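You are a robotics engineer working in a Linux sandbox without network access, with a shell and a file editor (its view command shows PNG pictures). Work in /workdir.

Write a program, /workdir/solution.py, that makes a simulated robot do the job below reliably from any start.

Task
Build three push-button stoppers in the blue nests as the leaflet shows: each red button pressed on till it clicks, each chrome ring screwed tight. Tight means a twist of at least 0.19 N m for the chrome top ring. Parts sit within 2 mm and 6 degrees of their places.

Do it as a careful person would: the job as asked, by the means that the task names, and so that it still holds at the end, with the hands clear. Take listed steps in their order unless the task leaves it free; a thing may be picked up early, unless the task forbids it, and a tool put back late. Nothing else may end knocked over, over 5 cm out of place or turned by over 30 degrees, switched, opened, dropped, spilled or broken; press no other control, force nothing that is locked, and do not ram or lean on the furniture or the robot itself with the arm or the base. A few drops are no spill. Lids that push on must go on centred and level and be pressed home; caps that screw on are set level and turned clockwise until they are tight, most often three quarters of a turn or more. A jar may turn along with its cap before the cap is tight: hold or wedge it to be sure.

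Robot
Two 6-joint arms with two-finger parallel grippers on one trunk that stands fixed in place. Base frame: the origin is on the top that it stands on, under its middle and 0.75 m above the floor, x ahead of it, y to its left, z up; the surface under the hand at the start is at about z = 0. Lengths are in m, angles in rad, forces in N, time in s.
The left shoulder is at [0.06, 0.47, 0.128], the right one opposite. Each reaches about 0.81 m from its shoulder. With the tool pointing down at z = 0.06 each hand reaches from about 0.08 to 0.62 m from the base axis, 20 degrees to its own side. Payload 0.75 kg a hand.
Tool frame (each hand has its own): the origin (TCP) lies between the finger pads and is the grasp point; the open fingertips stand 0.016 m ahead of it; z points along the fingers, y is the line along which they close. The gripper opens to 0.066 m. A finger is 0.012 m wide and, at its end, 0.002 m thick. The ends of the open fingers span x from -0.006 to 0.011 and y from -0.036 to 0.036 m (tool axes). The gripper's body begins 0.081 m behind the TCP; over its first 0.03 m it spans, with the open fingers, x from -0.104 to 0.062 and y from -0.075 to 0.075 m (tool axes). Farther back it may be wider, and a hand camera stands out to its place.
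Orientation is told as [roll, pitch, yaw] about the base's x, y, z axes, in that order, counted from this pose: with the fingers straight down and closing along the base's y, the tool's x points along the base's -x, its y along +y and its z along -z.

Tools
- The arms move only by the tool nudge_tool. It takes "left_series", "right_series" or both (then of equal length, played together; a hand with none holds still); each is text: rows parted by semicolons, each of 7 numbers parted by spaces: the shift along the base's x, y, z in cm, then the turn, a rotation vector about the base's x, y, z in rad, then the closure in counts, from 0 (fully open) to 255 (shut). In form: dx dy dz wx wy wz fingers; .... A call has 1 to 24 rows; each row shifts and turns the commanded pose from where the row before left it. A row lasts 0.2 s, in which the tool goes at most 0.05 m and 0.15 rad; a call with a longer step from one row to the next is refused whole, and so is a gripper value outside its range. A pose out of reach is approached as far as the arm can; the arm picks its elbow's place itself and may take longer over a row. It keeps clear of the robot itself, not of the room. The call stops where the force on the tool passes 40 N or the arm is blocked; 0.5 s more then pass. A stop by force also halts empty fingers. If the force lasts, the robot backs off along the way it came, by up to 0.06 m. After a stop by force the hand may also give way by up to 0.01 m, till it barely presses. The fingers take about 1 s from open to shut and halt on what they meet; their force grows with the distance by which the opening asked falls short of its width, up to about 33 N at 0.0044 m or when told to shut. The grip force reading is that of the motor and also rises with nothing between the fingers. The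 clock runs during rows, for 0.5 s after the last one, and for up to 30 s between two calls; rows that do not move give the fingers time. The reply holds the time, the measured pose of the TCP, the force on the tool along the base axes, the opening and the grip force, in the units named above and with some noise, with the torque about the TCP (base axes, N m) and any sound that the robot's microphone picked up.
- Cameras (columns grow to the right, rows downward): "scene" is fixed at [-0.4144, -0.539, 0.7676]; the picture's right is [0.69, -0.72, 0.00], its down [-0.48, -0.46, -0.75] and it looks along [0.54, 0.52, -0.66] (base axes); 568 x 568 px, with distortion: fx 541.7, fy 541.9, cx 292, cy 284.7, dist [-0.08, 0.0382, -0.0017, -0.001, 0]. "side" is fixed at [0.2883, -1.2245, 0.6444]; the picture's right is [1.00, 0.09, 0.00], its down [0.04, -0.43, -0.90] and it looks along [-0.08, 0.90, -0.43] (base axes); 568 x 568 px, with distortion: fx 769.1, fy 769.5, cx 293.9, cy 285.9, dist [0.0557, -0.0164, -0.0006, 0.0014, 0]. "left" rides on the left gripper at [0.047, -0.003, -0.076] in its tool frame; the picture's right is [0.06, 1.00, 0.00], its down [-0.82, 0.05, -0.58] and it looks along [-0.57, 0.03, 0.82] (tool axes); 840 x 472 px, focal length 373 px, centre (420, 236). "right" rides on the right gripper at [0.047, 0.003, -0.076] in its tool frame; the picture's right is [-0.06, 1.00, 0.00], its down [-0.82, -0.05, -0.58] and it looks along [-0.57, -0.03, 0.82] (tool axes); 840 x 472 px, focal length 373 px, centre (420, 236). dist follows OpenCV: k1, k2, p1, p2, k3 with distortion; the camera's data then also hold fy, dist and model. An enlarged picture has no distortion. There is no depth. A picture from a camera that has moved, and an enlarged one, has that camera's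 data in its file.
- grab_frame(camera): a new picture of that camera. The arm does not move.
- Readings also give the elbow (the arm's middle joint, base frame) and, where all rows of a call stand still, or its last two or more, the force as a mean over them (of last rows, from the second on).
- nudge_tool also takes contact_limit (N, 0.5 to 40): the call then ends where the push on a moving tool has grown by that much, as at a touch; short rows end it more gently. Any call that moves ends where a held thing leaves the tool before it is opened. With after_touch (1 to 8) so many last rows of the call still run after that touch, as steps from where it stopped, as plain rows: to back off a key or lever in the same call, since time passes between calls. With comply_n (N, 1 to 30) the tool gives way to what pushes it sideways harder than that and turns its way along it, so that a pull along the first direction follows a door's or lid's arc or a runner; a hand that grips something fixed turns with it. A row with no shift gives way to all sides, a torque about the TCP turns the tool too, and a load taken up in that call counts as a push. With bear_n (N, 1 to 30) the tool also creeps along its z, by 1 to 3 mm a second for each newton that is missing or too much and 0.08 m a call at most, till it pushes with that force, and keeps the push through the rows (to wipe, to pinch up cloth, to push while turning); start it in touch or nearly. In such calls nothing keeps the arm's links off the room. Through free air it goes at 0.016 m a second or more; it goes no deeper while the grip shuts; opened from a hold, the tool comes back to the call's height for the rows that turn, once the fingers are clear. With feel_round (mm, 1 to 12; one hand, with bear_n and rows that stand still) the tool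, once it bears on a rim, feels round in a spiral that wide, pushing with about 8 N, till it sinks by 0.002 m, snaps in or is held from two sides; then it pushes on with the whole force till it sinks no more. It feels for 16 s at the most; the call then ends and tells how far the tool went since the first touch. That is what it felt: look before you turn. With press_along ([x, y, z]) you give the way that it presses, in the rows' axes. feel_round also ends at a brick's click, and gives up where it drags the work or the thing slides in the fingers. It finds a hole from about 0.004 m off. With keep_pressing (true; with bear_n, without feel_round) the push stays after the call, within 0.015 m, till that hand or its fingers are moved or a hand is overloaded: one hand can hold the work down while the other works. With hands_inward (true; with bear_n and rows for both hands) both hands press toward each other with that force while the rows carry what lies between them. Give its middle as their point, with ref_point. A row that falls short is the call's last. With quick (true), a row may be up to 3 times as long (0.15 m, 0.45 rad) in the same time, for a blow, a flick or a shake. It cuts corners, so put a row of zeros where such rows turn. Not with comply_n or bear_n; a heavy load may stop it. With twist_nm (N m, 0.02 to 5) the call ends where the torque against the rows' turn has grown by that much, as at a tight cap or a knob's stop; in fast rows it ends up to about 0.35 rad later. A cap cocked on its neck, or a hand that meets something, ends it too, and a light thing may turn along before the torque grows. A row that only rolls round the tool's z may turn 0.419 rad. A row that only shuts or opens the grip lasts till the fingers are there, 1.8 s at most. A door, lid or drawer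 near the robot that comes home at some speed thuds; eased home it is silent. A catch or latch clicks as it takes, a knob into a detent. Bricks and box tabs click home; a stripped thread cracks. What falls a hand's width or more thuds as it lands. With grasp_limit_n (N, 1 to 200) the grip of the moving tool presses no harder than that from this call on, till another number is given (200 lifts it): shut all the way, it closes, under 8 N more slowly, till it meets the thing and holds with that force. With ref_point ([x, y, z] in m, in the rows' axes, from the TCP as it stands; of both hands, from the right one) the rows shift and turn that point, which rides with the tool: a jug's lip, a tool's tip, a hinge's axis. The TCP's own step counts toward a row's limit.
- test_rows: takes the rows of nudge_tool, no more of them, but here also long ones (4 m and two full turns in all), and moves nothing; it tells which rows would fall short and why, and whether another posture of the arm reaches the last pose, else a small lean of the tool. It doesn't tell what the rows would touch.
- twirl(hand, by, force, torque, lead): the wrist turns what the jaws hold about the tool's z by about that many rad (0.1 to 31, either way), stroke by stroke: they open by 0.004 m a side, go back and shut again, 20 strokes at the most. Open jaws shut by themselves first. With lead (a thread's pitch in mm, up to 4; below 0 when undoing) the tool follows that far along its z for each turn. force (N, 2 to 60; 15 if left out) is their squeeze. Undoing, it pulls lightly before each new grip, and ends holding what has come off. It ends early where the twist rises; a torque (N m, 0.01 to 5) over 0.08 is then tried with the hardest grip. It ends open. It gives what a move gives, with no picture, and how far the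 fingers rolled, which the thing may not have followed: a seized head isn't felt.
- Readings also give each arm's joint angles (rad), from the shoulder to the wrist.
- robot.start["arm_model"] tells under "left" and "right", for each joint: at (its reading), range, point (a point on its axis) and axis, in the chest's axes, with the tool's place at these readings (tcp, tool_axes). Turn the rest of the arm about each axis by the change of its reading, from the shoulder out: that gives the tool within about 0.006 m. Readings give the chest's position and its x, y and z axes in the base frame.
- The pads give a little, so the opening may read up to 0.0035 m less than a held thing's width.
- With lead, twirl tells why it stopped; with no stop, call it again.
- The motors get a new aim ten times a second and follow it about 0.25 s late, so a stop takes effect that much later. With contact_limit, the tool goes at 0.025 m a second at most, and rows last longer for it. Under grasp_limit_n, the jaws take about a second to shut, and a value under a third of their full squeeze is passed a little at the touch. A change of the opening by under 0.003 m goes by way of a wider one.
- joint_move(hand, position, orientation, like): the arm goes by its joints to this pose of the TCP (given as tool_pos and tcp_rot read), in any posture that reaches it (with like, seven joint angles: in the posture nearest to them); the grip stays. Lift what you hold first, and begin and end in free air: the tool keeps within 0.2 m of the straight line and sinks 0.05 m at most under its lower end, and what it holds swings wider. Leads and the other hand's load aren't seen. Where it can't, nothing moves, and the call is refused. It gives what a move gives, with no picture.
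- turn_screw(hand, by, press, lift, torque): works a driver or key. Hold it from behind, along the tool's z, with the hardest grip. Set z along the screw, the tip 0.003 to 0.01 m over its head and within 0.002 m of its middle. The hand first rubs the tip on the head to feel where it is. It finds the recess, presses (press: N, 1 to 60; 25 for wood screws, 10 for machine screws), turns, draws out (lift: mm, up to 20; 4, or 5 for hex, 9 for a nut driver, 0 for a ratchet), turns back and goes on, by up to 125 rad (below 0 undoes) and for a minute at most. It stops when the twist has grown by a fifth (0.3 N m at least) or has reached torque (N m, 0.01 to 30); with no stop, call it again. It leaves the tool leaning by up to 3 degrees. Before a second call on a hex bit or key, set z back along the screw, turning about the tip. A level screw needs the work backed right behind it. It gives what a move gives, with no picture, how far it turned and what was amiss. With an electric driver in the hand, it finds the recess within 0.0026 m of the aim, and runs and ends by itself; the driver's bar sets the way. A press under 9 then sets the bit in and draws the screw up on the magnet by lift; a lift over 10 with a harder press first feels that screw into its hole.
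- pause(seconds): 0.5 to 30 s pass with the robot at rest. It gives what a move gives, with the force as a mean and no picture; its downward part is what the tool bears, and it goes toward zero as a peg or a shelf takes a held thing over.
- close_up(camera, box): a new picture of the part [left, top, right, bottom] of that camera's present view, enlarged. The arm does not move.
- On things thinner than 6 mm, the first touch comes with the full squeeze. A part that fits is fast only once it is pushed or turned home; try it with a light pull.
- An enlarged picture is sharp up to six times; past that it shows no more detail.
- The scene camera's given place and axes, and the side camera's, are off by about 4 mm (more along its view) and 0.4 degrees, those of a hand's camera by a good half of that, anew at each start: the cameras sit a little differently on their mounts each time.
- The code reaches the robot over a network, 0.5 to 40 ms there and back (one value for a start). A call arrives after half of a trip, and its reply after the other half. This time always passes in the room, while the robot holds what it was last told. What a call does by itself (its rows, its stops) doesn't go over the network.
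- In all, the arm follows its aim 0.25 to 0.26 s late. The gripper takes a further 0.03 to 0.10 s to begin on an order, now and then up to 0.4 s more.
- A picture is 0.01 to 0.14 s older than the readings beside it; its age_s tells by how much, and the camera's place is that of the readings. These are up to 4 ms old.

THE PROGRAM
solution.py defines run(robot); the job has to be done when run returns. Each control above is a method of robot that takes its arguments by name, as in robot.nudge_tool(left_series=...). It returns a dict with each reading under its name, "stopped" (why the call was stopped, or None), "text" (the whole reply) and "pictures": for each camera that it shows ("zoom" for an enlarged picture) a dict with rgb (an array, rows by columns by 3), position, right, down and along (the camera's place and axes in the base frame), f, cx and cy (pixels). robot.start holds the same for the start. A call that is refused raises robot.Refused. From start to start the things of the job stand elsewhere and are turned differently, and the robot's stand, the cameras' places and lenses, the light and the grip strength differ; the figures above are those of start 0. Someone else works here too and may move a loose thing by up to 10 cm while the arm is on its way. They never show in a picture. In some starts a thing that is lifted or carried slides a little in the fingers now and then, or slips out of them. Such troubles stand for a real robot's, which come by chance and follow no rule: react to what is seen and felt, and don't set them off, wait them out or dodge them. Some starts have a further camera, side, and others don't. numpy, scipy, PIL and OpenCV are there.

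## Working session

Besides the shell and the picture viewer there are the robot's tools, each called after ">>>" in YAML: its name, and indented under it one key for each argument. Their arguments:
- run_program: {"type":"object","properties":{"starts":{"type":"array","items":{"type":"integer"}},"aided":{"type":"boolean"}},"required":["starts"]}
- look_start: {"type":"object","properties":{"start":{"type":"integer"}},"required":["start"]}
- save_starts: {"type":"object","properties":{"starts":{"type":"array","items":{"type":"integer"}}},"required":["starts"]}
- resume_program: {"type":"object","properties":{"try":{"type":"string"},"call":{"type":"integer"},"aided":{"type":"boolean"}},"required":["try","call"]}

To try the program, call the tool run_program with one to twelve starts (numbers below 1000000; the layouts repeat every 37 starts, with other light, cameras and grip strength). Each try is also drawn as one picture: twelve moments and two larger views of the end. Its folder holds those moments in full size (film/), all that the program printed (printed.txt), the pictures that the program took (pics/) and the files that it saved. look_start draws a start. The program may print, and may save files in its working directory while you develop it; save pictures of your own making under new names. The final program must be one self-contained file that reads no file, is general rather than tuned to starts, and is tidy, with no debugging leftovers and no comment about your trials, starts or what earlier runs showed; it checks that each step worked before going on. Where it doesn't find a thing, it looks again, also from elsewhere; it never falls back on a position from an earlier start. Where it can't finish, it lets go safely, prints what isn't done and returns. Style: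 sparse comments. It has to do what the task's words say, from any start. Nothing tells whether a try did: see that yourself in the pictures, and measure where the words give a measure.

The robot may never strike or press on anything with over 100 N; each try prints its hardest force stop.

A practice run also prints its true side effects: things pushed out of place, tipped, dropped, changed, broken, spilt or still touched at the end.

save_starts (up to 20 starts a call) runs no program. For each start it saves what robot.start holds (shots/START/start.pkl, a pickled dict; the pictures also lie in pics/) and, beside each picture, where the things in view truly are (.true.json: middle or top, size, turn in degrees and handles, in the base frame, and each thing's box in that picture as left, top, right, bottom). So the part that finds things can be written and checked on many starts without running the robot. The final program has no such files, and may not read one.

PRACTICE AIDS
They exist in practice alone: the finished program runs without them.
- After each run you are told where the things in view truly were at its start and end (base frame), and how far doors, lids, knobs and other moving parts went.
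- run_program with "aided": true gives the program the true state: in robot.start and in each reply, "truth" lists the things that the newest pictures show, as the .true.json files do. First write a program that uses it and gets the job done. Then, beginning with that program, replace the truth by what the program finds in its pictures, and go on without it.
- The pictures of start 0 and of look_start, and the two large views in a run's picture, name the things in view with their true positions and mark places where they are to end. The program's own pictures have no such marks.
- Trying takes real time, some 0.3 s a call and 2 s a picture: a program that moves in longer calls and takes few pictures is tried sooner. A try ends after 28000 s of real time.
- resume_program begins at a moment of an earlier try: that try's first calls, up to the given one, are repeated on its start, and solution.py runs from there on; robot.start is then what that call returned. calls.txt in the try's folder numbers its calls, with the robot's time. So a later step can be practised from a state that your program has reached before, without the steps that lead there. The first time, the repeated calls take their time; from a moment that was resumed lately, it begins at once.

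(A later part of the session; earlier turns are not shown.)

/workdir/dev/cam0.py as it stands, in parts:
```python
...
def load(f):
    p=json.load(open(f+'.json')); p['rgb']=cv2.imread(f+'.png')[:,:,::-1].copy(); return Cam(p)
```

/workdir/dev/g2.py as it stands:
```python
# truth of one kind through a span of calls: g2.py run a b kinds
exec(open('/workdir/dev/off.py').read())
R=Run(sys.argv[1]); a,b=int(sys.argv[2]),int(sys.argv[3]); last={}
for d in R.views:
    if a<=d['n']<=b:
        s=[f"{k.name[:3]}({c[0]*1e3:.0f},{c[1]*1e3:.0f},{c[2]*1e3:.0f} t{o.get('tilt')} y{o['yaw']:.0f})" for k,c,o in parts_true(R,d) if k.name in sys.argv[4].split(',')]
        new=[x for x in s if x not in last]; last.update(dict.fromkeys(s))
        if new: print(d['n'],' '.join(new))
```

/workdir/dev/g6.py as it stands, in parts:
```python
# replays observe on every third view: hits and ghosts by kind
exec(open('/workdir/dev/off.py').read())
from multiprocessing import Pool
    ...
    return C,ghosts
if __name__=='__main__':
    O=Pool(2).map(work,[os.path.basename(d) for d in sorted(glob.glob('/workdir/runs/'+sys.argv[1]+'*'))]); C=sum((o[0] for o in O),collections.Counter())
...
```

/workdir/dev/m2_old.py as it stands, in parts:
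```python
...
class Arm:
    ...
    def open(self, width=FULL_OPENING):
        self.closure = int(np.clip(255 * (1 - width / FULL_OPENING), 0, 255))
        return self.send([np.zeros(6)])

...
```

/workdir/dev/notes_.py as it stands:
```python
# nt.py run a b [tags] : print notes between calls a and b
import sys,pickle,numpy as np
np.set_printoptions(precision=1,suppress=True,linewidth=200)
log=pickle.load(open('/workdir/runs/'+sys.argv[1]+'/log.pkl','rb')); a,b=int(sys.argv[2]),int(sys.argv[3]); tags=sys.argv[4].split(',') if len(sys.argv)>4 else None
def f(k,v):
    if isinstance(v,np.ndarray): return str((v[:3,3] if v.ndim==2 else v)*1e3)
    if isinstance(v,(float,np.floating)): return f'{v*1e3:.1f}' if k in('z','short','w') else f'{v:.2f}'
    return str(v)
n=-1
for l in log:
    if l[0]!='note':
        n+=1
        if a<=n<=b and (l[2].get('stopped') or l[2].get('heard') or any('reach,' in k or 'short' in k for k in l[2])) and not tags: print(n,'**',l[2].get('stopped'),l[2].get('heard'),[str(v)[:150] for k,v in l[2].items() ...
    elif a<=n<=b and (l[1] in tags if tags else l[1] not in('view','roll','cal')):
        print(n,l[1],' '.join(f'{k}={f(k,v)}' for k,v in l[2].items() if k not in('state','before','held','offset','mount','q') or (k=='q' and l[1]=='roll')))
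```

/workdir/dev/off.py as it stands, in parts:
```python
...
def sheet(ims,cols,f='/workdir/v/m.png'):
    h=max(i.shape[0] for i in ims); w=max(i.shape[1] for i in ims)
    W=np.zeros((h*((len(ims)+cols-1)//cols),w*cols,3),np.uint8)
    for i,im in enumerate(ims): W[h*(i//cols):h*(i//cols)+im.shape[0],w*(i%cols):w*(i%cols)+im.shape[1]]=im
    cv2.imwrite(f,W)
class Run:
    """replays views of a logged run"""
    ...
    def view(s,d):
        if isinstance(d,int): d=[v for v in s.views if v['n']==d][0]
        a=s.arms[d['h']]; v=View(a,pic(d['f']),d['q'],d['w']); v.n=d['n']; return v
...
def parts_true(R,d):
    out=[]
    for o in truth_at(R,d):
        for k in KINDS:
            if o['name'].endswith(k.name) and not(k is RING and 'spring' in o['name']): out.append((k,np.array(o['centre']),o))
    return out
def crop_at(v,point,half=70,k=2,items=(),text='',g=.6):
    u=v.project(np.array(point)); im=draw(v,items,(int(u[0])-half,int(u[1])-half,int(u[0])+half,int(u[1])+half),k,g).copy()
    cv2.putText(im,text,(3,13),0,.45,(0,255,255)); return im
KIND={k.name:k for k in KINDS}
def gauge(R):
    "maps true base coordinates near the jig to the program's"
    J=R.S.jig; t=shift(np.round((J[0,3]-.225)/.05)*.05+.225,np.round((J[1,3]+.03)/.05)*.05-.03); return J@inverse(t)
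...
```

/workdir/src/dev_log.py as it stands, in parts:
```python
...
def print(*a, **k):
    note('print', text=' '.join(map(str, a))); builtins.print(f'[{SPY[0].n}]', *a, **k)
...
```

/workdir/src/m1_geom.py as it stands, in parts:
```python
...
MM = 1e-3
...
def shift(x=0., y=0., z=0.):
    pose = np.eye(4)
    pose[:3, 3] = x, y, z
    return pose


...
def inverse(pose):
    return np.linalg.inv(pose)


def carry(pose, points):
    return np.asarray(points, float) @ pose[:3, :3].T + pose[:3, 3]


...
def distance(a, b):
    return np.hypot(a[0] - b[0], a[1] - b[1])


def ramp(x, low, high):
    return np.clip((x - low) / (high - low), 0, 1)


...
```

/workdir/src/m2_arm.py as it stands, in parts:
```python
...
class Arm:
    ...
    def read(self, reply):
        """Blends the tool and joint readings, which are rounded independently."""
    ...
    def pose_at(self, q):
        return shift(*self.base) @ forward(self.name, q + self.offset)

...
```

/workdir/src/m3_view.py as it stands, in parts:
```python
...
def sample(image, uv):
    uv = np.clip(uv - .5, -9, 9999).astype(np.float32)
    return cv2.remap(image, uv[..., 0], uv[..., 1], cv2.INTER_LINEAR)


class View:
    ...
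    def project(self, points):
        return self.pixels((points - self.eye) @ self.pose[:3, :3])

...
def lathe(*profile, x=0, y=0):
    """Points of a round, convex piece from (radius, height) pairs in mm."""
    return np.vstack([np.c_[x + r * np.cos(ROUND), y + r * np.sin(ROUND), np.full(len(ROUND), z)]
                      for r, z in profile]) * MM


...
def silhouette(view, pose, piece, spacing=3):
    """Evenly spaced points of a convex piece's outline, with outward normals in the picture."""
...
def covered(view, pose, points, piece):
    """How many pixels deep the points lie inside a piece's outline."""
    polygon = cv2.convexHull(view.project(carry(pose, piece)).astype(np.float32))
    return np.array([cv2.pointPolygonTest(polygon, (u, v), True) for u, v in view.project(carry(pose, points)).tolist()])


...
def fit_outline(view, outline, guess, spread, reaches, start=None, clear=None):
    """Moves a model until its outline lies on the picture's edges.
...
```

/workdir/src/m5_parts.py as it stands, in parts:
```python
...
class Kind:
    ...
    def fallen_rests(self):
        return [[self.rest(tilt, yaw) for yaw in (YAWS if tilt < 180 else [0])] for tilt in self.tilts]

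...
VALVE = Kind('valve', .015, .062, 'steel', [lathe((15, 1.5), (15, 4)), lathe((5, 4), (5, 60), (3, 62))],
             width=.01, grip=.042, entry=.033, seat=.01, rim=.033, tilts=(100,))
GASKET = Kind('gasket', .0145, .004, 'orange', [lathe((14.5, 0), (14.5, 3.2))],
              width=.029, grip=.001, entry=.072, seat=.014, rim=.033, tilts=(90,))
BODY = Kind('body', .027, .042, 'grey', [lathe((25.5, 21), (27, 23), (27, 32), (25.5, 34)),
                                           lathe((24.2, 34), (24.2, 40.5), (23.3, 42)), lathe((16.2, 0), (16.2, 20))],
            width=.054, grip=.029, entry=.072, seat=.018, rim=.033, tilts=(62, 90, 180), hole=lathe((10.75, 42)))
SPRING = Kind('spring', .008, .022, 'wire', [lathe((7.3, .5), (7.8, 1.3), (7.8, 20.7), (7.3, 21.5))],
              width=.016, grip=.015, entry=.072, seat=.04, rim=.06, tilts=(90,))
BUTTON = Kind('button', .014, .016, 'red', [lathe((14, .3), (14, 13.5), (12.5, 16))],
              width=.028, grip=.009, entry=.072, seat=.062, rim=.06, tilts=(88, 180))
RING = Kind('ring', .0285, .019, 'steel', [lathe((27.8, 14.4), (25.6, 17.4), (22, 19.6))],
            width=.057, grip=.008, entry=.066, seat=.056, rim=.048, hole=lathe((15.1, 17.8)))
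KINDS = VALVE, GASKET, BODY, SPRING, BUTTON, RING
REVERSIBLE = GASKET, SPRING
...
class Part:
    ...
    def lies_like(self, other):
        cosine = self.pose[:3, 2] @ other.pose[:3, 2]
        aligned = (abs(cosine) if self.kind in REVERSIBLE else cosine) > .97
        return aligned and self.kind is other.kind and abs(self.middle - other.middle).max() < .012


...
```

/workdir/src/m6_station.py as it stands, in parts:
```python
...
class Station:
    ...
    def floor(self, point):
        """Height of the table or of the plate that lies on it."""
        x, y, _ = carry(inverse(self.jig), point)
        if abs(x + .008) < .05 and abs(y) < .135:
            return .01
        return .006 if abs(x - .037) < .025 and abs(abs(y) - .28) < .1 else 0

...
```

>>> run_program:
  starts: [55,38,39,40,41,42,43,44,45,46]
  aided: true

```text
start 55: the program ran to its end; ended at 1593 s after 1131 calls; force stops 0; side effects: none; picture: runs/021_start55/film.png
truly, at the start (base frame, m): white stopper valve middle [0.218, 0.474, 0.031], turned -128.0 degrees; orange valve gasket middle [0.365, 0.37, 0.036], turned -90.0 degrees; black stopper body middle [0.437, 0.212, 0.021], turned -123.0 degrees; small steel spring middle [0.164, -0.237, 0.011], turned 46.0 degrees; white stopper valve middle [0.435, 0.384, 0.031], turned 160.0 degrees; orange valve gasket middle [0.365, 0.3, 0.036], turned -90.0 degrees; black stopper body middle [0.408, 0.052, 0.021], turned -102.0 degrees; small steel spring middle [0.364, -0.139, 0.008], turned -1.0 degrees; white stopper valve middle [0.5, 0.469, 0.031], turned 56.0 degrees; orange valve gasket middle [0.365, 0.23, 0.036], turned -90.0 degrees; black stopper body middle [0.19, 0.1, 0.021], turned -124.0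 degrees; small steel spring middle [0.28, -0.297, 0.011], turned -176.0 degrees; red push button middle [0.304, -0.421, 0.008], turned 10.0 degrees; chrome top ring middle [0.436, -0.129, 0.01], turned 135.0 degrees; red push button middle [0.432, -0.218, 0.008], turned 168.0 degrees; chrome top ring middle [0.507, -0.371, 0.01], turned -74.0 degrees
truly, at the end (base frame, m): white stopper valve middle [0.325, 0.105, 0.041], turned 45.0 degrees; orange valve gasket middle [0.325, 0.104, 0.016], turned -32.0 degrees; black stopper body middle [0.321, 0.104, 0.039], turned -93.0 degrees; small steel spring middle [0.325, 0.019, 0.051], turned 115.0 degrees; white stopper valve middle [0.325, -0.065, 0.041], turned 71.0 degrees; orange valve gasket middle [0.325, 0.019, 0.016], turned -44.0 degrees; black stopper body middle [0.321, -0.066, 0.039], turned -93.0 degrees; small steel spring middle [0.325, 0.104, 0.051], turned -137.0 degrees; white stopper valve middle [0.325, 0.019, 0.041], turned -127.0 degrees; orange valve gasket middle [0.325, -0.065, 0.016], turned -138.0 degrees; black stopper body middle [0.321, 0.019, 0.039], turned -93.0 degrees; small steel spring middle [0.325, -0.066, 0.051], turned 152.0 degrees; red push button middle [0.325, -0.065, 0.07], turned 23.0 degrees; chrome top ring middle [0.325, 0.104, 0.061], turned 27.0 degrees; red push button middle [0.325, 0.105, 0.07], turned 153.0 degrees; chrome top ring middle [0.325, 0.019, 0.061], turned 123.0 degrees
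drop valve [206] the left arm was stopped on its way: injected slip
drop body [465] the left arm was stopped on its way: injected slip
[825] a ring is not where it was
[1030] a ring is not where it was
end 1131 1593.0

start 38: the program ran to its end; ended at 1099 s after 790 calls; force stops 0; side effects: none; picture: runs/021_start38/film.png
truly, at the start (base frame, m): white stopper valve middle [0.278, 0.446, 0.031], turned -67.0 degrees; orange valve gasket middle [0.315, 0.32, 0.036], turned -90.0 degrees; black stopper body middle [0.184, 0.261, 0.021], turned 69.0 degrees; small steel spring middle [0.311, -0.395, 0.017], turned -164.0 degrees; white stopper valve middle [0.091, 0.037, 0.031], turned 1.0 degrees; orange valve gasket middle [0.315, 0.25, 0.036], turned -90.0 degrees; black stopper body middle [0.407, 0.094, 0.021], turned -65.0 degrees; small steel spring middle [0.412, -0.019, 0.011], turned -179.0 degrees; white stopper valve middle [0.431, -0.085, 0.031], turned -116.0 degrees; orange valve gasket middle [0.315, 0.18, 0.036], turned -90.0 degrees; black stopper body middle [0.469, 0.309, 0.021], turned 134.0 degrees; small steel spring middle [0.12, -0.076, 0.011], turned 153.0 degrees; red push button middle [0.159, 0.047, 0.008], turned -164.0 degrees; chrome top ring middle [0.381, -0.44, 0.01], turned -120.0 degrees; red push button middle [0.345, -0.071, 0.008], turned -34.0 degrees; chrome top ring middle [0.435, -0.303, 0.01], turned -118.0 degrees
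truly, at the end (base frame, m): white stopper valve middle [0.275, -0.03, 0.041], turned -37.0 degrees; orange valve gasket middle [0.275, -0.03, 0.016], turned -73.0 degrees; black stopper body middle [0.271, -0.116, 0.039], turned -93.0 degrees; small steel spring middle [0.311, -0.395, 0.017], turned -164.0 degrees; white stopper valve middle [0.275, -0.115, 0.041], turned -30.0 degrees; orange valve gasket middle [0.275, -0.116, 0.016], turned 129.0 degrees; black stopper body middle [0.407, 0.094, 0.021], turned -65.0 degrees; small steel spring middle [0.275, -0.03, 0.051], turned 132.0 degrees; white stopper valve middle [0.275, 0.056, 0.041], turned -86.0 degrees; orange valve gasket middle [0.195, 0.221, 0.014], turned -61.0 degrees; black stopper body middle [0.271, -0.031, 0.039], turned -93.0 degrees; small steel spring middle [0.275, -0.116, 0.051], turned 72.0 degrees; red push button middle [0.275, -0.03, 0.07], turned 119.0 degrees; chrome top ring middle [0.275, -0.116, 0.061], turned 84.0 degrees; red push button middle [0.275, -0.115, 0.07], turned 159.0 degrees; chrome top ring middle [0.275, -0.031, 0.061], turned 106.0 degrees
[206] a gasket is not where it was
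drop gasket [225] the left arm was stopped on its way: injected slip
[236] a gasket is out of reach
[240] a gasket is out of reach
[310] a gasket is out of reach
[323] a gasket is out of reach
[327] a gasket is out of reach
[331] a gasket is out of reach
[335] a gasket is out of reach
[339] a gasket is out of reach
[343] a gasket is out of reach
[347] a gasket is out of reach
[351] a gasket is out of reach
[355] a gasket is out of reach
[359] a gasket is out of reach
[363] a gasket is out of reach
[367] a gasket is out of reach
[371] a gasket is out of reach
[790] Not done: stopper 3 lacks its gasket, body, spring, button, ring
end 790 1098.9

start 39: the program ran to its end; ended at 1493 s after 891 calls; force stops 0; side effects: none; picture: runs/021_start39/film.png
truly, at the start (base frame, m): white stopper valve middle [0.224, 0.453, 0.031], turned 172.0 degrees; orange valve gasket middle [0.365, 0.37, 0.036], turned -90.0 degrees; black stopper body middle [0.13, 0.1, 0.021], turned 37.0 degrees; small steel spring middle [0.46, 0.138, 0.011], turned 22.0 degrees; white stopper valve middle [0.442, 0.445, 0.031], turned 59.0 degrees; orange valve gasket middle [0.365, 0.3, 0.036], turned -90.0 degrees; black stopper body middle [0.235, 0.332, 0.021], turned -111.0 degrees; small steel spring middle [0.285, -0.158, 0.011], turned 170.0 degrees; white stopper valve middle [0.432, 0.086, 0.031], turned -170.0 degrees; orange valve gasket middle [0.365, 0.23, 0.036], turned -90.0 degrees; black stopper body middle [0.498, 0.356, 0.021], turned -15.0 degrees; small steel spring middle [0.254, -0.2, 0.011], turned 10.0 degrees; red push button middle [0.437, -0.139, 0.008], turned 141.0 degrees; chrome top ring middle [0.438, 0.022, 0.01], turned 85.0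 degrees; red push button middle [0.363, -0.438, 0.008], turned 3.0 degrees; chrome top ring middle [0.11, -0.076, 0.01], turned 41.0 degrees
truly, at the end (base frame, m): white stopper valve middle [0.325, 0.019, 0.041], turned -11.0 degrees; orange valve gasket middle [0.325, 0.019, 0.016], turned -36.0 degrees; black stopper body middle [0.321, -0.065, 0.039], turned -92.0 degrees; small steel spring middle [0.324, 0.019, 0.051], turned 69.0 degrees; white stopper valve middle [0.326, -0.065, 0.041], turned 28.0 degrees; orange valve gasket middle [0.365, 0.3, 0.036], turned -90.0 degrees; black stopper body middle [0.235, 0.332, 0.021], turned -111.0 degrees; small steel spring middle [0.326, -0.066, 0.051], turned 117.0 degrees; white stopper valve middle [0.356, 0.061, 0.015], turned -106.0 degrees; orange valve gasket middle [0.326, -0.066, 0.016], turned 151.0 degrees; black stopper body middle [0.321, 0.019, 0.039], turned -93.0 degrees; small steel spring middle [0.261, -0.186, 0.011], turned 14.0 degrees; red push button middle [0.325, 0.019, 0.07], turned 155.0 degrees; chrome top ring middle [0.325, 0.019, 0.061], turned -93.0 degrees; red push button middle [0.363, -0.438, 0.008], turned 3.0 degrees; chrome top ring middle [0.11, -0.076, 0.01], turned 41.0 degrees
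drop valve [72] the left arm was stopped on its way: injected slip
drop spring [578] the right arm was stopped on its way: injected slip
[891] Not done: stopper 3 lacks its valve, gasket, body, spring, button, ring
end 891 1492.6

start 40: the program ran to its end; ended at 1623 s after 1054 calls; force stops 0; side effects: none; picture: runs/021_start40/film.png
truly, at the start (base frame, m): white stopper valve middle [0.16, 0.3, 0.031], turned -87.0 degrees; orange valve gasket middle [0.315, 0.42, 0.036], turned -90.0 degrees; black stopper body middle [0.409, 0.468, 0.021], turned -169.0 degrees; small steel spring middle [0.435, 0.154, 0.011], turned -11.0 degrees; white stopper valve middle [0.236, 0.472, 0.031], turned -138.0 degrees; orange valve gasket middle [0.315, 0.35, 0.036], turned -90.0 degrees; black stopper body middle [0.414, 0.312, 0.021], turned 102.0 degrees; small steel spring middle [0.4, 0.138, 0.011], turned -1.0 degrees; white stopper valve middle [0.252, 0.3, 0.031], turned 68.0 degrees; orange valve gasket middle [0.315, 0.28, 0.036], turned -90.0 degrees; black stopper body middle [0.099, 0.215, 0.021], turned -126.0 degrees; small steel spring middle [0.358, -0.053, 0.011], turned 33.0 degrees; red push button middle [0.379, -0.144, 0.008], turned -175.0 degrees; chrome top ring middle [0.375, 0.071, 0.01], turned -29.0 degrees; red push button middle [0.19, -0.249, 0.008], turned 108.0 degrees; chrome top ring middle [0.401, -0.374, 0.01], turned 149.0 degrees
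truly, at the end (base frame, m): white stopper valve middle [0.275, -0.015, 0.041], turned 130.0 degrees; orange valve gasket middle [0.275, 0.155, 0.016], turned -63.0 degrees; black stopper body middle [0.272, 0.155, 0.039], turned -90.0 degrees; small steel spring middle [0.275, 0.069, 0.051], turned 32.0 degrees; white stopper valve middle [0.275, 0.155, 0.041], turned 178.0 degrees; orange valve gasket middle [0.275, 0.069, 0.016], turned -45.0 degrees; black stopper body middle [0.271, 0.069, 0.039], turned -93.0 degrees; small steel spring middle [0.276, -0.015, 0.051], turned 128.0 degrees; white stopper valve middle [0.275, 0.07, 0.041], turned 112.0 degrees; orange valve gasket middle [0.276, -0.015, 0.016], turned 138.0 degrees; black stopper body middle [0.271, -0.016, 0.039], turned -93.0 degrees; small steel spring middle [0.331, 0.014, 0.008], turned 11.0 degrees; red push button middle [0.379, -0.144, 0.008], turned -175.0 degrees; chrome top ring middle [0.375, 0.071, 0.01], turned -29.0 degrees; red push button middle [0.275, -0.015, 0.07], turned 62.0 degrees; chrome top ring middle [0.275, -0.016, 0.061], turned 99.0 degrees
drop body [380] the left arm was stopped on its way: injected slip
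[450] a body does not lie as expected
drop spring [537] the right arm was stopped on its way: injected slip
[551] a spring is out of reach
[559] a spring is out of reach
[626] a spring is out of reach
[728] a spring is out of reach
[733] a spring is out of reach
[737] a spring is out of reach
[741] a spring is out of reach
[752] a spring is out of reach
[760] a spring is out of reach
[765] a spring is out of reach
[769] a spring is out of reach
[776] a spring is out of reach
[785] a spring is out of reach
[789] a spring is out of reach
[793] a spring is out of reach
[800] a spring is out of reach
[805] a spring is out of reach
[1054] Not done: stopper 3 lacks its spring, button, ring
end 1054 1623.1

start 41: the program ran to its end; ended at 1754 s after 982 calls; force stops 0; side effects: none; picture: runs/021_start41/film.png
truly, at the start (base frame, m): white stopper valve middle [0.428, 0.376, 0.031], turned -66.0 degrees; orange valve gasket middle [0.365, 0.42, 0.036], turned -90.0 degrees; black stopper body middle [0.44, 0.531, 0.021], turned -112.0 degrees; small steel spring middle [0.426, -0.375, 0.011], turned 6.0 degrees; white stopper valve middle [0.323, 0.545, 0.031], turned -35.0 degrees; orange valve gasket middle [0.365, 0.35, 0.036], turned -90.0 degrees; black stopper body middle [0.234, 0.25, 0.021], turned 97.0 degrees; small steel spring middle [0.193, -0.061, 0.011], turned 7.0 degrees; white stopper valve middle [0.43, 0.281, 0.031], turned -21.0 degrees; orange valve gasket middle [0.365, 0.28, 0.036], turned -90.0 degrees; black stopper body middle [0.19, 0.083, 0.021], turned -60.0 degrees; small steel spring middle [0.573, -0.215, 0.011], turned -69.0 degrees; red push button middle [0.47, -0.007, 0.008], turned -139.0 degrees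; chrome top ring middle [0.208, -0.155, 0.01], turned -133.0 degrees; red push button middle [0.292, -0.142, 0.008], turned 131.0 degrees; chrome top ring middle [0.14, -0.343, 0.01], turned -87.0 degrees
truly, at the end (base frame, m): white stopper valve middle [0.324, 0.07, 0.041], turned -50.0 degrees; orange valve gasket middle [0.325, 0.154, 0.016], turned -73.0 degrees; black stopper body middle [0.321, 0.069, 0.039], turned -92.0 degrees; small steel spring middle [0.325, 0.069, 0.051], turned 97.0 degrees; white stopper valve middle [0.325, 0.155, 0.041], turned -48.0 degrees; orange valve gasket middle [0.325, 0.07, 0.016], turned -45.0 degrees; black stopper body middle [0.252, 0.222, 0.021], turned 41.0 degrees; small steel spring middle [0.235, -0.035, 0.011], turned 14.0 degrees; white stopper valve middle [0.325, -0.016, 0.041], turned -52.0 degrees; orange valve gasket middle [0.324, -0.015, 0.016], turned -54.0 degrees; black stopper body middle [0.321, -0.016, 0.039], turned -93.0 degrees; small steel spring middle [0.325, -0.016, 0.051], turned -68.0 degrees; red push button middle [0.324, 0.07, 0.07], turned -126.0 degrees; chrome top ring middle [0.208, -0.155, 0.01], turned -133.0 degrees; red push button middle [0.325, -0.016, 0.07], turned 83.0 degrees; chrome top ring middle [0.325, -0.016, 0.061], turned -156.0 degrees
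drop gasket [195] the left arm was stopped on its way: injected slip
[370] a body slipped out of the fingers
drop spring [694] the left arm was stopped on its way: injected slip
[918] a ring was not gripped for turning
[982] Not done: stopper 3 lacks its body, spring, button, ring
end 982 1753.9

start 42: the program ran to its end; ended at 1777 s after 971 calls; force stops 0; side effects: none; picture: runs/021_start42/film.png
truly, at the start (base frame, m): white stopper valve middle [0.451, 0.494, 0.031], turned 93.0 degrees; orange valve gasket middle [0.365, 0.37, 0.036], turned -90.0 degrees; black stopper body middle [0.385, 0.448, 0.021], turned 11.0 degrees; small steel spring middle [0.35, -0.396, 0.011], turned -33.0 degrees; white stopper valve middle [0.438, 0.058, 0.031], turned 174.0 degrees; orange valve gasket middle [0.365, 0.3, 0.036], turned -90.0 degrees; black stopper body middle [0.213, 0.289, 0.021], turned 166.0 degrees; small steel spring middle [0.539, -0.277, 0.011], turned -99.0 degrees; white stopper valve middle [0.47, 0.391, 0.031], turned 13.0 degrees; orange valve gasket middle [0.365, 0.23, 0.036], turned -90.0 degrees; black stopper body middle [0.436, -0.012, 0.021], turned -112.0 degrees; small steel spring middle [0.301, -0.209, 0.011], turned 8.0 degrees; red push button middle [0.185, -0.39, 0.008], turned -110.0 degrees; chrome top ring middle [0.441, -0.143, 0.01], turned -84.0 degrees; red push button middle [0.615, -0.312, 0.008], turned -46.0 degrees; chrome top ring middle [0.236, -0.17, 0.01], turned -175.0 degrees
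truly, at the end (base frame, m): white stopper valve middle [0.325, 0.105, 0.041], turned 94.0 degrees; orange valve gasket middle [0.326, 0.105, 0.016], turned -41.0 degrees; black stopper body middle [0.321, 0.019, 0.039], turned -93.0 degrees; small steel spring middle [0.325, -0.065, 0.051], turned -105.0 degrees; white stopper valve middle [0.325, -0.066, 0.041], turned 159.0 degrees; orange valve gasket middle [0.325, 0.019, 0.016], turned -40.0 degrees; black stopper body middle [0.158, 0.182, 0.021], turned 141.0 degrees; small steel spring middle [0.325, 0.019, 0.051], turned -51.0 degrees; white stopper valve middle [0.325, 0.02, 0.041], turned -158.0 degrees; orange valve gasket middle [0.325, -0.066, 0.016], turned -132.0 degrees; black stopper body middle [0.321, -0.065, 0.039], turned -92.0 degrees; small steel spring middle [0.301, -0.209, 0.011], turned 8.0 degrees; red push button middle [0.185, -0.39, 0.008], turned -110.0 degrees; chrome top ring middle [0.325, 0.019, 0.061], turned 109.0 degrees; red push button middle [0.325, -0.066, 0.07], turned -18.0 degrees; chrome top ring middle [0.325, -0.065, 0.061], turned 9.0 degrees
[318] a body is not where it was
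[328] a body does not lie as expected
drop body [348] the left arm was stopped on its way: injected slip
drop ring [776] the right arm was stopped on its way: injected slip
[971] Not done: stopper 3 lacks its body, spring, button, ring
end 971 1777.0

start 43: the program ran to its end; ended at 1951 s after 1041 calls; force stops 0; side effects: none; picture: runs/021_start43/film.png
truly, at the start (base frame, m): white stopper valve middle [0.14, 0.139, 0.031], turned 161.0 degrees; orange valve gasket middle [0.315, 0.42, 0.036], turned -90.0 degrees; black stopper body middle [0.461, 0.511, 0.021], turned 136.0 degrees; small steel spring middle [0.108, -0.206, 0.011], turned 96.0 degrees; white stopper valve middle [0.2, 0.281, 0.031], turned 69.0 degrees; orange valve gasket middle [0.315, 0.35, 0.036], turned -90.0 degrees; black stopper body middle [0.223, 0.409, 0.021], turned -136.0 degrees; small steel spring middle [0.191, 0.024, 0.011], turned -34.0 degrees; white stopper valve middle [0.14, 0.077, 0.031], turned 55.0 degrees; orange valve gasket middle [0.315, 0.28, 0.036], turned -90.0 degrees; black stopper body middle [0.384, 0.092, 0.021], turned -95.0 degrees; small steel spring middle [0.406, 0.001, 0.011], turned 81.0 degrees; red push button middle [0.331, -0.006, 0.008], turned 85.0 degrees; chrome top ring middle [0.497, -0.156, 0.01], turned 25.0 degrees; red push button middle [0.412, -0.404, 0.008], turned -37.0 degrees; chrome top ring middle [0.211, -0.394, 0.01], turned -75.0 degrees
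truly, at the end (base frame, m): white stopper valve middle [0.275, -0.015, 0.041], turned 174.0 degrees; orange valve gasket middle [0.275, 0.154, 0.016], turned -63.0 degrees; black stopper body middle [0.063, 0.044, 0.026], turned -137.0 degrees; small steel spring middle [0.108, -0.206, 0.011], turned 96.0 degrees; white stopper valve middle [0.275, 0.155, 0.041], turned 113.0 degrees; orange valve gasket middle [0.275, 0.069, 0.016], turned -41.0 degrees; black stopper body middle [0.271, 0.069, 0.039], turned -93.0 degrees; small steel spring middle [0.275, 0.069, 0.051], turned -48.0 degrees; white stopper valve middle [0.275, 0.07, 0.041], turned 168.0 degrees; orange valve gasket middle [0.276, -0.015, 0.016], turned -41.0 degrees; black stopper body middle [0.271, -0.016, 0.039], turned -93.0 degrees; small steel spring middle [0.275, -0.016, 0.051], turned 28.0 degrees; red push button middle [0.275, 0.07, 0.07], turned -117.0 degrees; chrome top ring middle [0.275, 0.069, 0.061], turned -127.0 degrees; red push button middle [0.412, -0.404, 0.008], turned -37.0 degrees; chrome top ring middle [0.275, -0.016, 0.061], turned 42.0 degrees
drop valve [74] the left arm was stopped on its way: injected slip
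[422] a body slipped out of the fingers
[477] a body slipped out of the fingers
[1041] Not done: stopper 3 lacks its body, spring, button, ring
end 1041 1951.4

start 44: the program ran to its end; ended at 1509 s after 966 calls; force stops 0; side effects: none; picture: runs/021_start44/film.png
truly, at the start (base frame, m): white stopper valve middle [0.21, 0.22, 0.031], turned 138.0 degrees; orange valve gasket middle [0.365, 0.37, 0.036], turned -90.0 degrees; black stopper body middle [0.444, 0.436, 0.021], turned 18.0 degrees; small steel spring middle [0.284, -0.266, 0.011], turned -127.0 degrees; white stopper valve middle [0.101, 0.263, 0.031], turned 95.0 degrees; orange valve gasket middle [0.365, 0.3, 0.036], turned -90.0 degrees; black stopper body middle [0.426, 0.049, 0.021], turned -11.0 degrees; small steel spring middle [0.246, -0.264, 0.011], turned -3.0 degrees; white stopper valve middle [0.474, 0.314, 0.031], turned 78.0 degrees; orange valve gasket middle [0.365, 0.23, 0.036], turned -90.0 degrees; black stopper body middle [0.2, 0.447, 0.021], turned 3.0 degrees; small steel spring middle [0.478, -0.02, 0.011], turned 160.0 degrees; red push button middle [0.446, -0.198, 0.008], turned 95.0 degrees; chrome top ring middle [0.1, -0.03, 0.01], turned 14.0 degrees; red push button middle [0.423, -0.065, 0.008], turned 136.0 degrees; chrome top ring middle [0.397, -0.46, 0.01], turned -44.0 degrees
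truly, at the end (base frame, m): white stopper valve middle [0.325, -0.066, 0.041], turned -179.0 degrees; orange valve gasket middle [0.324, 0.019, 0.016], turned -45.0 degrees; black stopper body middle [0.321, 0.019, 0.039], turned -93.0 degrees; small steel spring middle [0.325, -0.066, 0.051], turned 177.0 degrees; white stopper valve middle [0.325, 0.019, 0.041], turned -30.0 degrees; orange valve gasket middle [0.321, 0.137, 0.024], turned 12.0 degrees; black stopper body middle [0.321, -0.066, 0.039], turned -93.0 degrees; small steel spring middle [0.3, -0.128, 0.008], turned -165.0 degrees; white stopper valve middle [0.326, 0.105, 0.041], turned 108.0 degrees; orange valve gasket middle [0.325, -0.066, 0.016], turned 149.0 degrees; black stopper body middle [0.2, 0.447, 0.021], turned 3.0 degrees; small steel spring middle [0.325, 0.019, 0.051], turned 177.0 degrees; red push button middle [0.446, -0.198, 0.008], turned 95.0 degrees; chrome top ring middle [0.1, -0.03, 0.01], turned 14.0 degrees; red push button middle [0.325, 0.019, 0.07], turned 164.0 degrees; chrome top ring middle [0.325, -0.066, 0.061], turned 164.0 degrees
drop gasket [221] the left arm was stopped on its way: injected slip
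[628] a spring is not where it was
drop spring [652] the right arm was stopped on its way: injected slip
[966] Not done: stopper 3 lacks its gasket, body, spring, button, ring
end 966 1509.4

start 45: the program ran to its end; ended at 1113 s after 882 calls; force stops 0; side effects: none; picture: runs/021_start45/film.png
truly, at the start (base frame, m): white stopper valve middle [0.031, 0.261, 0.031], turned 147.0 degrees; orange valve gasket middle [0.265, 0.42, 0.036], turned -90.0 degrees; black stopper body middle [0.364, 0.517, 0.021], turned -55.0 degrees; small steel spring middle [0.302, 0.037, 0.011], turned 114.0 degrees; white stopper valve middle [0.17, 0.387, 0.031], turned -76.0 degrees; orange valve gasket middle [0.265, 0.35, 0.036], turned -90.0 degrees; black stopper body middle [0.127, 0.246, 0.021], turned -135.0 degrees; small steel spring middle [0.248, -0.175, 0.017], turned 33.0 degrees; white stopper valve middle [0.386, 0.38, 0.031], turned -177.0 degrees; orange valve gasket middle [0.265, 0.28, 0.036], turned -90.0 degrees; black stopper body middle [0.222, 0.539, 0.021], turned 38.0 degrees; small steel spring middle [0.015, -0.118, 0.011], turned -24.0 degrees; red push button middle [0.102, -0.081, 0.008], turned -154.0 degrees; chrome top ring middle [0.158, -0.276, 0.01], turned 129.0 degrees; red push button middle [0.186, -0.123, 0.008], turned 29.0 degrees; chrome top ring middle [0.335, 0.102, 0.01], turned 106.0 degrees
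truly, at the end (base frame, m): white stopper valve middle [0.225, -0.015, 0.041], turned 71.0 degrees; orange valve gasket middle [0.225, 0.154, 0.016], turned -65.0 degrees; black stopper body middle [0.221, 0.069, 0.039], turned -93.0 degrees; small steel spring middle [0.225, 0.154, 0.051], turned 109.0 degrees; white stopper valve middle [0.225, 0.154, 0.041], turned -33.0 degrees; black stopper body middle [0.22, -0.016, 0.039], turned -93.0 degrees; small steel spring middle [0.225, -0.016, 0.051], turned -18.0 degrees; white stopper valve middle [0.225, 0.069, 0.041], turned 0.0 degrees; black stopper body middle [0.221, 0.154, 0.039], turned -92.0 degrees; small steel spring middle [0.225, 0.069, 0.051], turned -31.0 degrees; red push button middle [0.225, 0.154, 0.07], turned -81.0 degrees; chrome top ring middle [0.224, -0.016, 0.061], turned 56.0 degrees; red push button middle [0.225, 0.069, 0.07], turned 25.0 degrees; chrome top ring middle [0.225, 0.154, 0.061], turned -92.0 degrees; red push button middle [0.225, -0.015, 0.07], turned 71.0 degrees; chrome top ring middle [0.225, 0.069, 0.061], turned 36.0 degrees
drop button [489] the right arm was stopped on its way: injected slip
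drop ring [603] the right arm was stopped on its way: injected slip
end 882 1113.5

start 46: the program ran to its end; ended at 1442 s after 1046 calls; force stops 0; side effects: none; picture: runs/021_start46/film.png
truly, at the start (base frame, m): white stopper valve middle [0.361, 0.479, 0.031], turned 8.0 degrees; orange valve gasket middle [0.365, 0.37, 0.036], turned -90.0 degrees; black stopper body middle [0.269, 0.34, 0.021], turned 95.0 degrees; small steel spring middle [0.48, -0.364, 0.011], turned -37.0 degrees; white stopper valve middle [0.251, 0.192, 0.031], turned 146.0 degrees; orange valve gasket middle [0.365, 0.3, 0.036], turned -90.0 degrees; black stopper body middle [0.258, 0.258, 0.021], turned 86.0 degrees; small steel spring middle [0.457, -0.237, 0.011], turned 38.0 degrees; white stopper valve middle [0.445, 0.528, 0.031], turned -101.0 degrees; orange valve gasket middle [0.365, 0.23, 0.036], turned -90.0 degrees; black stopper body middle [0.434, 0.124, 0.021], turned 164.0 degrees; small steel spring middle [0.197, -0.048, 0.011], turned 90.0 degrees; red push button middle [0.179, -0.134, 0.008], turned 138.0 degrees; chrome top ring middle [0.414, -0.118, 0.01], turned 78.0 degrees; red push button middle [0.27, -0.24, 0.008], turned -23.0 degrees; chrome top ring middle [0.58, -0.245, 0.01], turned -156.0 degrees
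truly, at the end (base frame, m): white stopper valve middle [0.325, 0.02, 0.041], turned -173.0 degrees; orange valve gasket middle [0.325, 0.104, 0.016], turned -63.0 degrees; black stopper body middle [0.321, 0.104, 0.039], turned -93.0 degrees; small steel spring middle [0.325, -0.066, 0.051], turned -66.0 degrees; white stopper valve middle [0.325, -0.066, 0.041], turned 109.0 degrees; orange valve gasket middle [0.325, -0.066, 0.016], turned 159.0 degrees; black stopper body middle [0.321, 0.019, 0.039], turned -92.0 degrees; small steel spring middle [0.325, 0.019, 0.051], turned 69.0 degrees; white stopper valve middle [0.325, 0.104, 0.041], turned -65.0 degrees; orange valve gasket middle [0.325, 0.019, 0.016], turned -39.0 degrees; black stopper body middle [0.321, -0.066, 0.039], turned -93.0 degrees; small steel spring middle [0.325, 0.104, 0.051], turned 163.0 degrees; red push button middle [0.325, 0.104, 0.07], turned -148.0 degrees; chrome top ring middle [0.325, 0.019, 0.061], turned -129.0 degrees; red push button middle [0.325, 0.02, 0.07], turned 47.0 degrees; chrome top ring middle [0.325, -0.066, 0.061], turned 20.0 degrees
drop valve [189] the left arm was stopped on its way: injected slip
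[396] a body is not where it was
drop button [668] the right arm was stopped on its way: injected slip
[757] a ring is not where it was
end 1046 1442.0
```

```bash
cd /workdir
python3 dev/notes_.py 021_start41 345 372 | cut -c1-170; python3 dev/g2.py 021_start41 345 400 body | cut -c1-170; echo; python3 dev/notes_.py 021_start43 400 480 'pick,hold,print,examine>' | cut -c1-170; python3 dev/g2.py 021_start43 400 500 body | cut -c1-170; grep -l "slipped" runs/02[0]*/printed.txt runs/019*/printed.txt
```

```text
351 descend> short=2.1 z=18.1 miss=[-0.2  0.4  2.1]
351 let_go kind=body
355 inspect> kind=body index=0 ok=True stem=[0.7 0.3 0. ]
355 fit kind=body at=[232.4 249.6  21. ] index=1 quality=1
355 pick kind=body arm=left yaw=3.14 lean=0 put_yaw=0 cost=1.22 grip=0.03 target=[327.7  69.4  18. ]
358 sight> ok=True pose=[233.1 249.1   0. ] kind=body
361 sight> ok=True pose=[232.7 249.1  -0.1] kind=body
365 descend> short=0.4 z=29.3 miss=[-0.6  0.2  0.4]
367 hold kind=body slid=True d=[ -1.3  -0.2  -0.1   1.7 -24.   -2.4]
370 ** stopped in row 8 (left hand): the held thing left the tool; the commanded pose is now the measured one None []
370 print text=a body slipped out of the fingers
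370 recover kind=body
371 search kind=body count=2
355 bod(440,531,21 t0 y-112) bod(234,250,21 t0 y97) bod(322,-16,39 t0 y-90)
373 bod(252,222,21 t62 y41)

407 pick kind=body arm=left yaw=3.93 lean=0 put_yaw=0 cost=2.23 grip=0.03 target=[273.  152.5  18. ]
419 hold kind=body slid=False d=[  0.6   0.1   0.8   0.1 -17.4  -1.1]
422 print text=a body slipped out of the fingers
427 examine> at=[364.3 565.4  20.6] tilt=180.00 quality=0.74
429 examine> at=[364.  565.4  20.5] tilt=180.00 quality=0.73
429 pick kind=body arm=left yaw=4.97 lean=-0.80 put_yaw=-0.79 cost=7.49 grip=0.01 target=[105.2 114.8  27. ]
440 hold kind=body slid=True d=[-0.2 -0.6  1.5  0.5 29.1  0.4]
444 hold kind=body slid=False d=[ 0.   0.7 -0.8 -0.2  7.7 -0.1]
447 hold kind=body slid=True d=[ 1.8 -0.1 -1.5 -0.3 -5.8 -0.3]
451 hold kind=body slid=False d=[0. 0. 0. 0. 0. 0.]
462 examine> at=[122.5  86.9  24.2] tilt=61.65 quality=0.65
462 pick kind=body arm=right yaw=2.04 lean=0.70 put_yaw=0 cost=3.49 grip=0.03 target=[ 240. -140.    0.]
474 hold kind=body slid=False d=[0. 0. 0. 0. 0. 0.]
477 print text=a body slipped out of the fingers
407 bod(461,511,21 t0 y136) bod(271,69,39 t0 y-90) bod(271,-15,39 t0 y-90)
419 bod(461,512,21 t0 y136)
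425 bod(364,572,21 t180 y-12)
440 bod(363,573,21 t180 y-12)
444 bod(361,572,109 t180 y-12)
447 bod(121,105,109 t88 y46)
451 bod(125,101,38 t89 y46)
460 bod(124,95,24 t90 y36)
474 bod(124,96,24 t90 y36)
480 bod(63,44,26 t63 y-137)
```

```bash
cd /workdir; cat > dev/g7.py <<'EOF'
# collects overhead views of truly fallen parts into dev/fallen.pkl
exec(open('/workdir/dev/off.py').read())
out=[]
for name in [os.path.basename(d) for d in sorted(glob.glob('/workdir/runs/0[12][09-9]_start*')+glob.glob('/workdir/runs/02[1-9]_start*')) if d.split('/')[-1][:3]>='019']:
    R=Run(name); G=gauge(R); V={d['i']:d for d in R.views}; fitted=[0,0,0]; count={}
    for i,l in enumerate(R.log):
        if l[:2]==('note','fit'): fitted=l[2]['state']['fitted']
        if i in V and V[i]['w']>.06:
            d=V[i]; a=R.arms[d['h']]; cam=a.pose_at(d['q'])@a.mount
            for k,c,o in parts_true(R,d):
                c=carry(G,c); loc=carry(inverse(cam),c); t=o.get('tilt',0)
                if k in REVERSIBLE: t=min(t,180-t)
                if t>12 and c[2]<.045:
                    key=(k.name,*np.round(c/.004)); r=np.linalg.norm(loc)
                    if abs(loc[0]/loc[2])<.8 and -.55<loc[1]/loc[2]<.25 and r<.47:
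                        out.append(dict(run=name,n=d['n'],kind=k.name,c=c,tilt=o['tilt'],yaw=o['yaw'],r=r,key=(name,key),fitted=list(fitted),over=r<.23 and abs(loc[0]/loc[2])<.25,jig=carry(inverse(R.S.jig),c)))
pickle.dump(out,open('/workdir/dev/fallen.pkl','wb'))
import collections
for k in KINDS:
    U={o['key']:o for o in out if o['kind']==k.name}
    print(k.name,len(U),'views',sum(o['kind']==k.name for o in out),'overhead',sum(o['kind']==k.name and o['over'] for o in out),sorted(collections.Counter((o['tilt']//5*5) for o in U.values()).items()))
EOF
python3 dev/g7.py; cat > dev/g8.py <<'EOF'
exec(open('/workdir/dev/off.py').read())
F=pickle.load(open('/workdir/dev/fallen.pkl','rb')); U={}
for o in F:
    if o['kind']=='body' and o['over'] and o['tilt']<150: U.setdefault(o['key'],o)
ims=[]; RR={}
for o in list(U.values())[:16]:
    R=RR.setdefault(o['run'],None) or Run(o['run']); RR[o['run']]=R; v=R.view(o['n']); u=v.project(o['c']).astype(int)
    cut=lambda m: cv2.copyMakeBorder(m,200,200,200,200,0)[u[1]+115:u[1]+285,u[0]+115:u[0]+285]
    im=cv2.GaussianBlur(v.image,(0,0),.7); ex=im[...,1]-im[...,0]; m=v.colours['mat']>.9; typ=np.median(ex[m])
    ims.append(np.vstack([crop_at(v,o['c'],85,1,text=f"{o['run'][1:3]}{o['run'][9:]}:{o['n']} t{o['tilt']} {typ:.0f}"),cv2.applyColorMap(cut((np.clip(ex/typ,0,1.3)*196).astype(np.uint8)),cv2.COLORMAP_JET)]))
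sheet(ims,8)
EOF
python3 dev/g8.py
```

```text
valve 33 views 425 overhead 110 [(90, 5), (100, 27), (110, 1)]
gasket 13 views 192 overhead 81 [(10, 1), (15, 1), (40, 1), (90, 4), (110, 1), (125, 1), (155, 2), (165, 2)]
body 28 views 367 overhead 150 [(60, 8), (90, 8), (165, 1), (180, 11)]
spring 19 views 257 overhead 94 [(90, 19)]
button 13 views 79 overhead 31 [(85, 5), (165, 1), (180, 7)]
ring 4 views 37 overhead 9 [(90, 1), (180, 3)]
```

View /workdir/v/m.png

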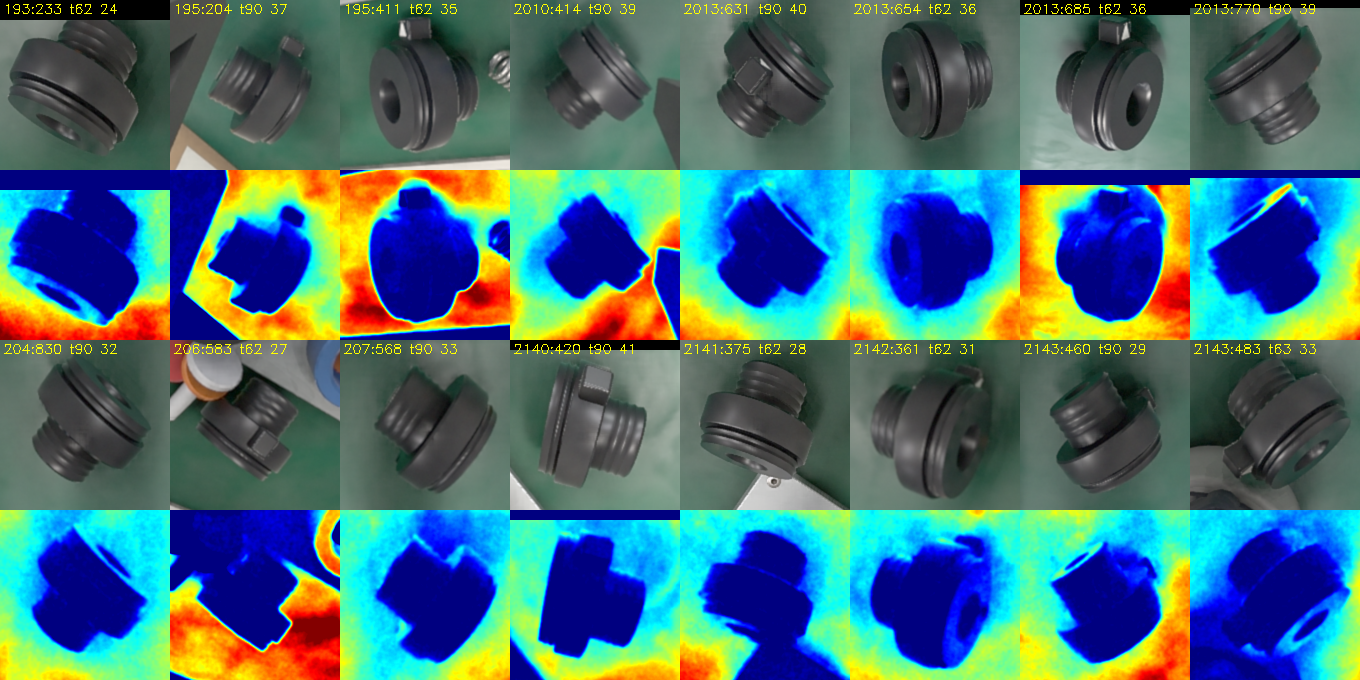

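```bash
cd /workdir; cat > dev/g9.py <<'EOF'
# edge-based pose search from above: g9.py kind [max views per pose]
exec(open('/workdir/dev/off.py').read())
from multiprocessing import Pool
import time
RIMS={BODY:[(10.75,42,1),(23.3,42,1),(5.5,0,-1),(16,0,-1),(26,21,-1)],RING:[(15.1,17.8,1),(24.5,0,-1),(28.3,0,-1),(15.1,17,-1)],BUTTON:[(6,0,-1),(14,0,-1)],GASKET:[(6.5,3.5,1),(6.5,0,-1)],VALVE:[(15,0,-1)],SPRING:[]}
SHAPE={k:k.pieces for k in KINDS}; SHAPE[RING]=[lathe((28.3,0),(28.3,14.4),(25.6,17.4),(22,19.6))]
RING.tilts=(90,180)
def edges(view,kind,pose):
    eye=carry(inverse(pose),view.eye)[2]; gap=lambda p: max(p[:,2].min()-eye,eye-p[:,2].max())
    lines=SHAPE[kind]+[lathe((r,z)) for r,z,side in RIMS[kind] if side*(eye-z*MM)>.03]
    one=np.ones_like(view.clear)
    for line in lines:
        points,normals=silhouette(view,pose,line)
        for other in SHAPE[kind]:
            if other is not line and gap(other)<gap(line)-1e-3 and len(points):
                bare=covered(view,pose,points,other)<-.5; points,normals=points[bare],normals[bare]
        yield points,normals,one,one
def match(view,kind,pose,moves,blur):
    key='log%g'%blur
    if not hasattr(view,key): setattr(view,key,cv2.GaussianBlur(np.log(view.image+12),(0,0),blur))
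    L=getattr(view,key); E=list(edges(view,kind,pose)); P=np.vstack([e[0] for e in E]); N=np.vstack([e[1] for e in E])
    if len(moves)>1: P,N=P[::2],N[::2]
    uv=view.project(carry(pose,P)+moves[:,None])
    across,along=(np.linalg.norm(sample(L,uv+w*1.5*blur)-sample(L,uv-w*1.5*blur),axis=2) for w in (N,N[:,::-1]*[1,-1]))
    return (ramp(across-along,.02,.15)*sample(view.clear,uv)).mean(1)
GRID=np.array([[x,y,0] for x in range(-20,21,2) for y in range(-20,21,2)])*MM
def search(R,view,kind,at):
    C=[]
    for rest in sum(kind.fallen_rests(),[])+[shift()]:
        g=shift(at[0],at[1],R.S.floor(at))@rest; s=match(view,kind,g,GRID,2); C.append((s.max(),shift(*GRID[s.argmax()])@g))
    C.sort(key=lambda c:-c[0]); out=[]
    for s,g in C[:8]:
        spread=[.003,.003,.0005]+([1e-5]*3 if abs(g[2,2])>.99 else [.02,.02,.15])
        f=fit_outline(view,lambda v,p:edges(v,kind,p),g,spread,(5,3,2,2)); out.append((match(view,kind,f.pose,np.zeros((1,3)),1)[0],s,f.pose))
    return sorted(out,key=lambda c:-c[0])
tl=lambda p: np.degrees(np.arccos(p[2,2].clip(-1,1)))
def work(o):
    R=Run(o['run']); v=R.view(o['n']); k=KIND[o['kind']]; rng=np.random.default_rng(o['n']); t=time.time()
    C=search(R,v,k,o['c']+rng.uniform(-.008,.008,3)); t=time.time()-t; s,c,p=C[0]; P=Part(k,p)
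    rival=max([x[0] for x in C if not Part(k,x[2]).lies_like(P)],default=0); e=distance(P.middle,o['c'])*1e3
    return (abs(tl(p)-o['tilt'])<12 and e<7,s,rival,t,crop_at(v,o['c'],85,1,[(lambda v,p:edges(v,k,p),p,(0,0,255))],text=f"t{o['tilt']}/{tl(p):.0f} {s:.2f} {rival:.2f} e{e:.0f}"))
if __name__=='__main__':
    F=pickle.load(open('/workdir/dev/fallen.pkl','rb')); U={}
    for o in F:
        if o['kind']==sys.argv[1] and o['over'] and o['r']>.15: U.setdefault(o['key'],[]).append(o)
    O=Pool(2).map(work,[o for u in U.values() for o in u[:int(sys.argv[2])]])
    print('right',sum(o[0] for o in O),'of',len(O),'scores',np.percentile([o[1]*100 for o in O if o[0]],[0,10,50,90]),'wrong',[round(float(o[1]),2) for o in O if not o[0]],'time',np.mean([o[3] for o in O]))
    O.sort(key=lambda o:(o[0],o[1])); sheet([o[4] for o in O[:32]],8)
EOF
time python3 dev/g9.py body 3
```

```text
right 75 of 79 scores [55.9 74.1 80.9 86. ] wrong [0.59, 0.54, 0.59, 0.69] time 0.8314105558998978
real	0m40.245s
user	1m16.625s
sys	0m1.818s
```

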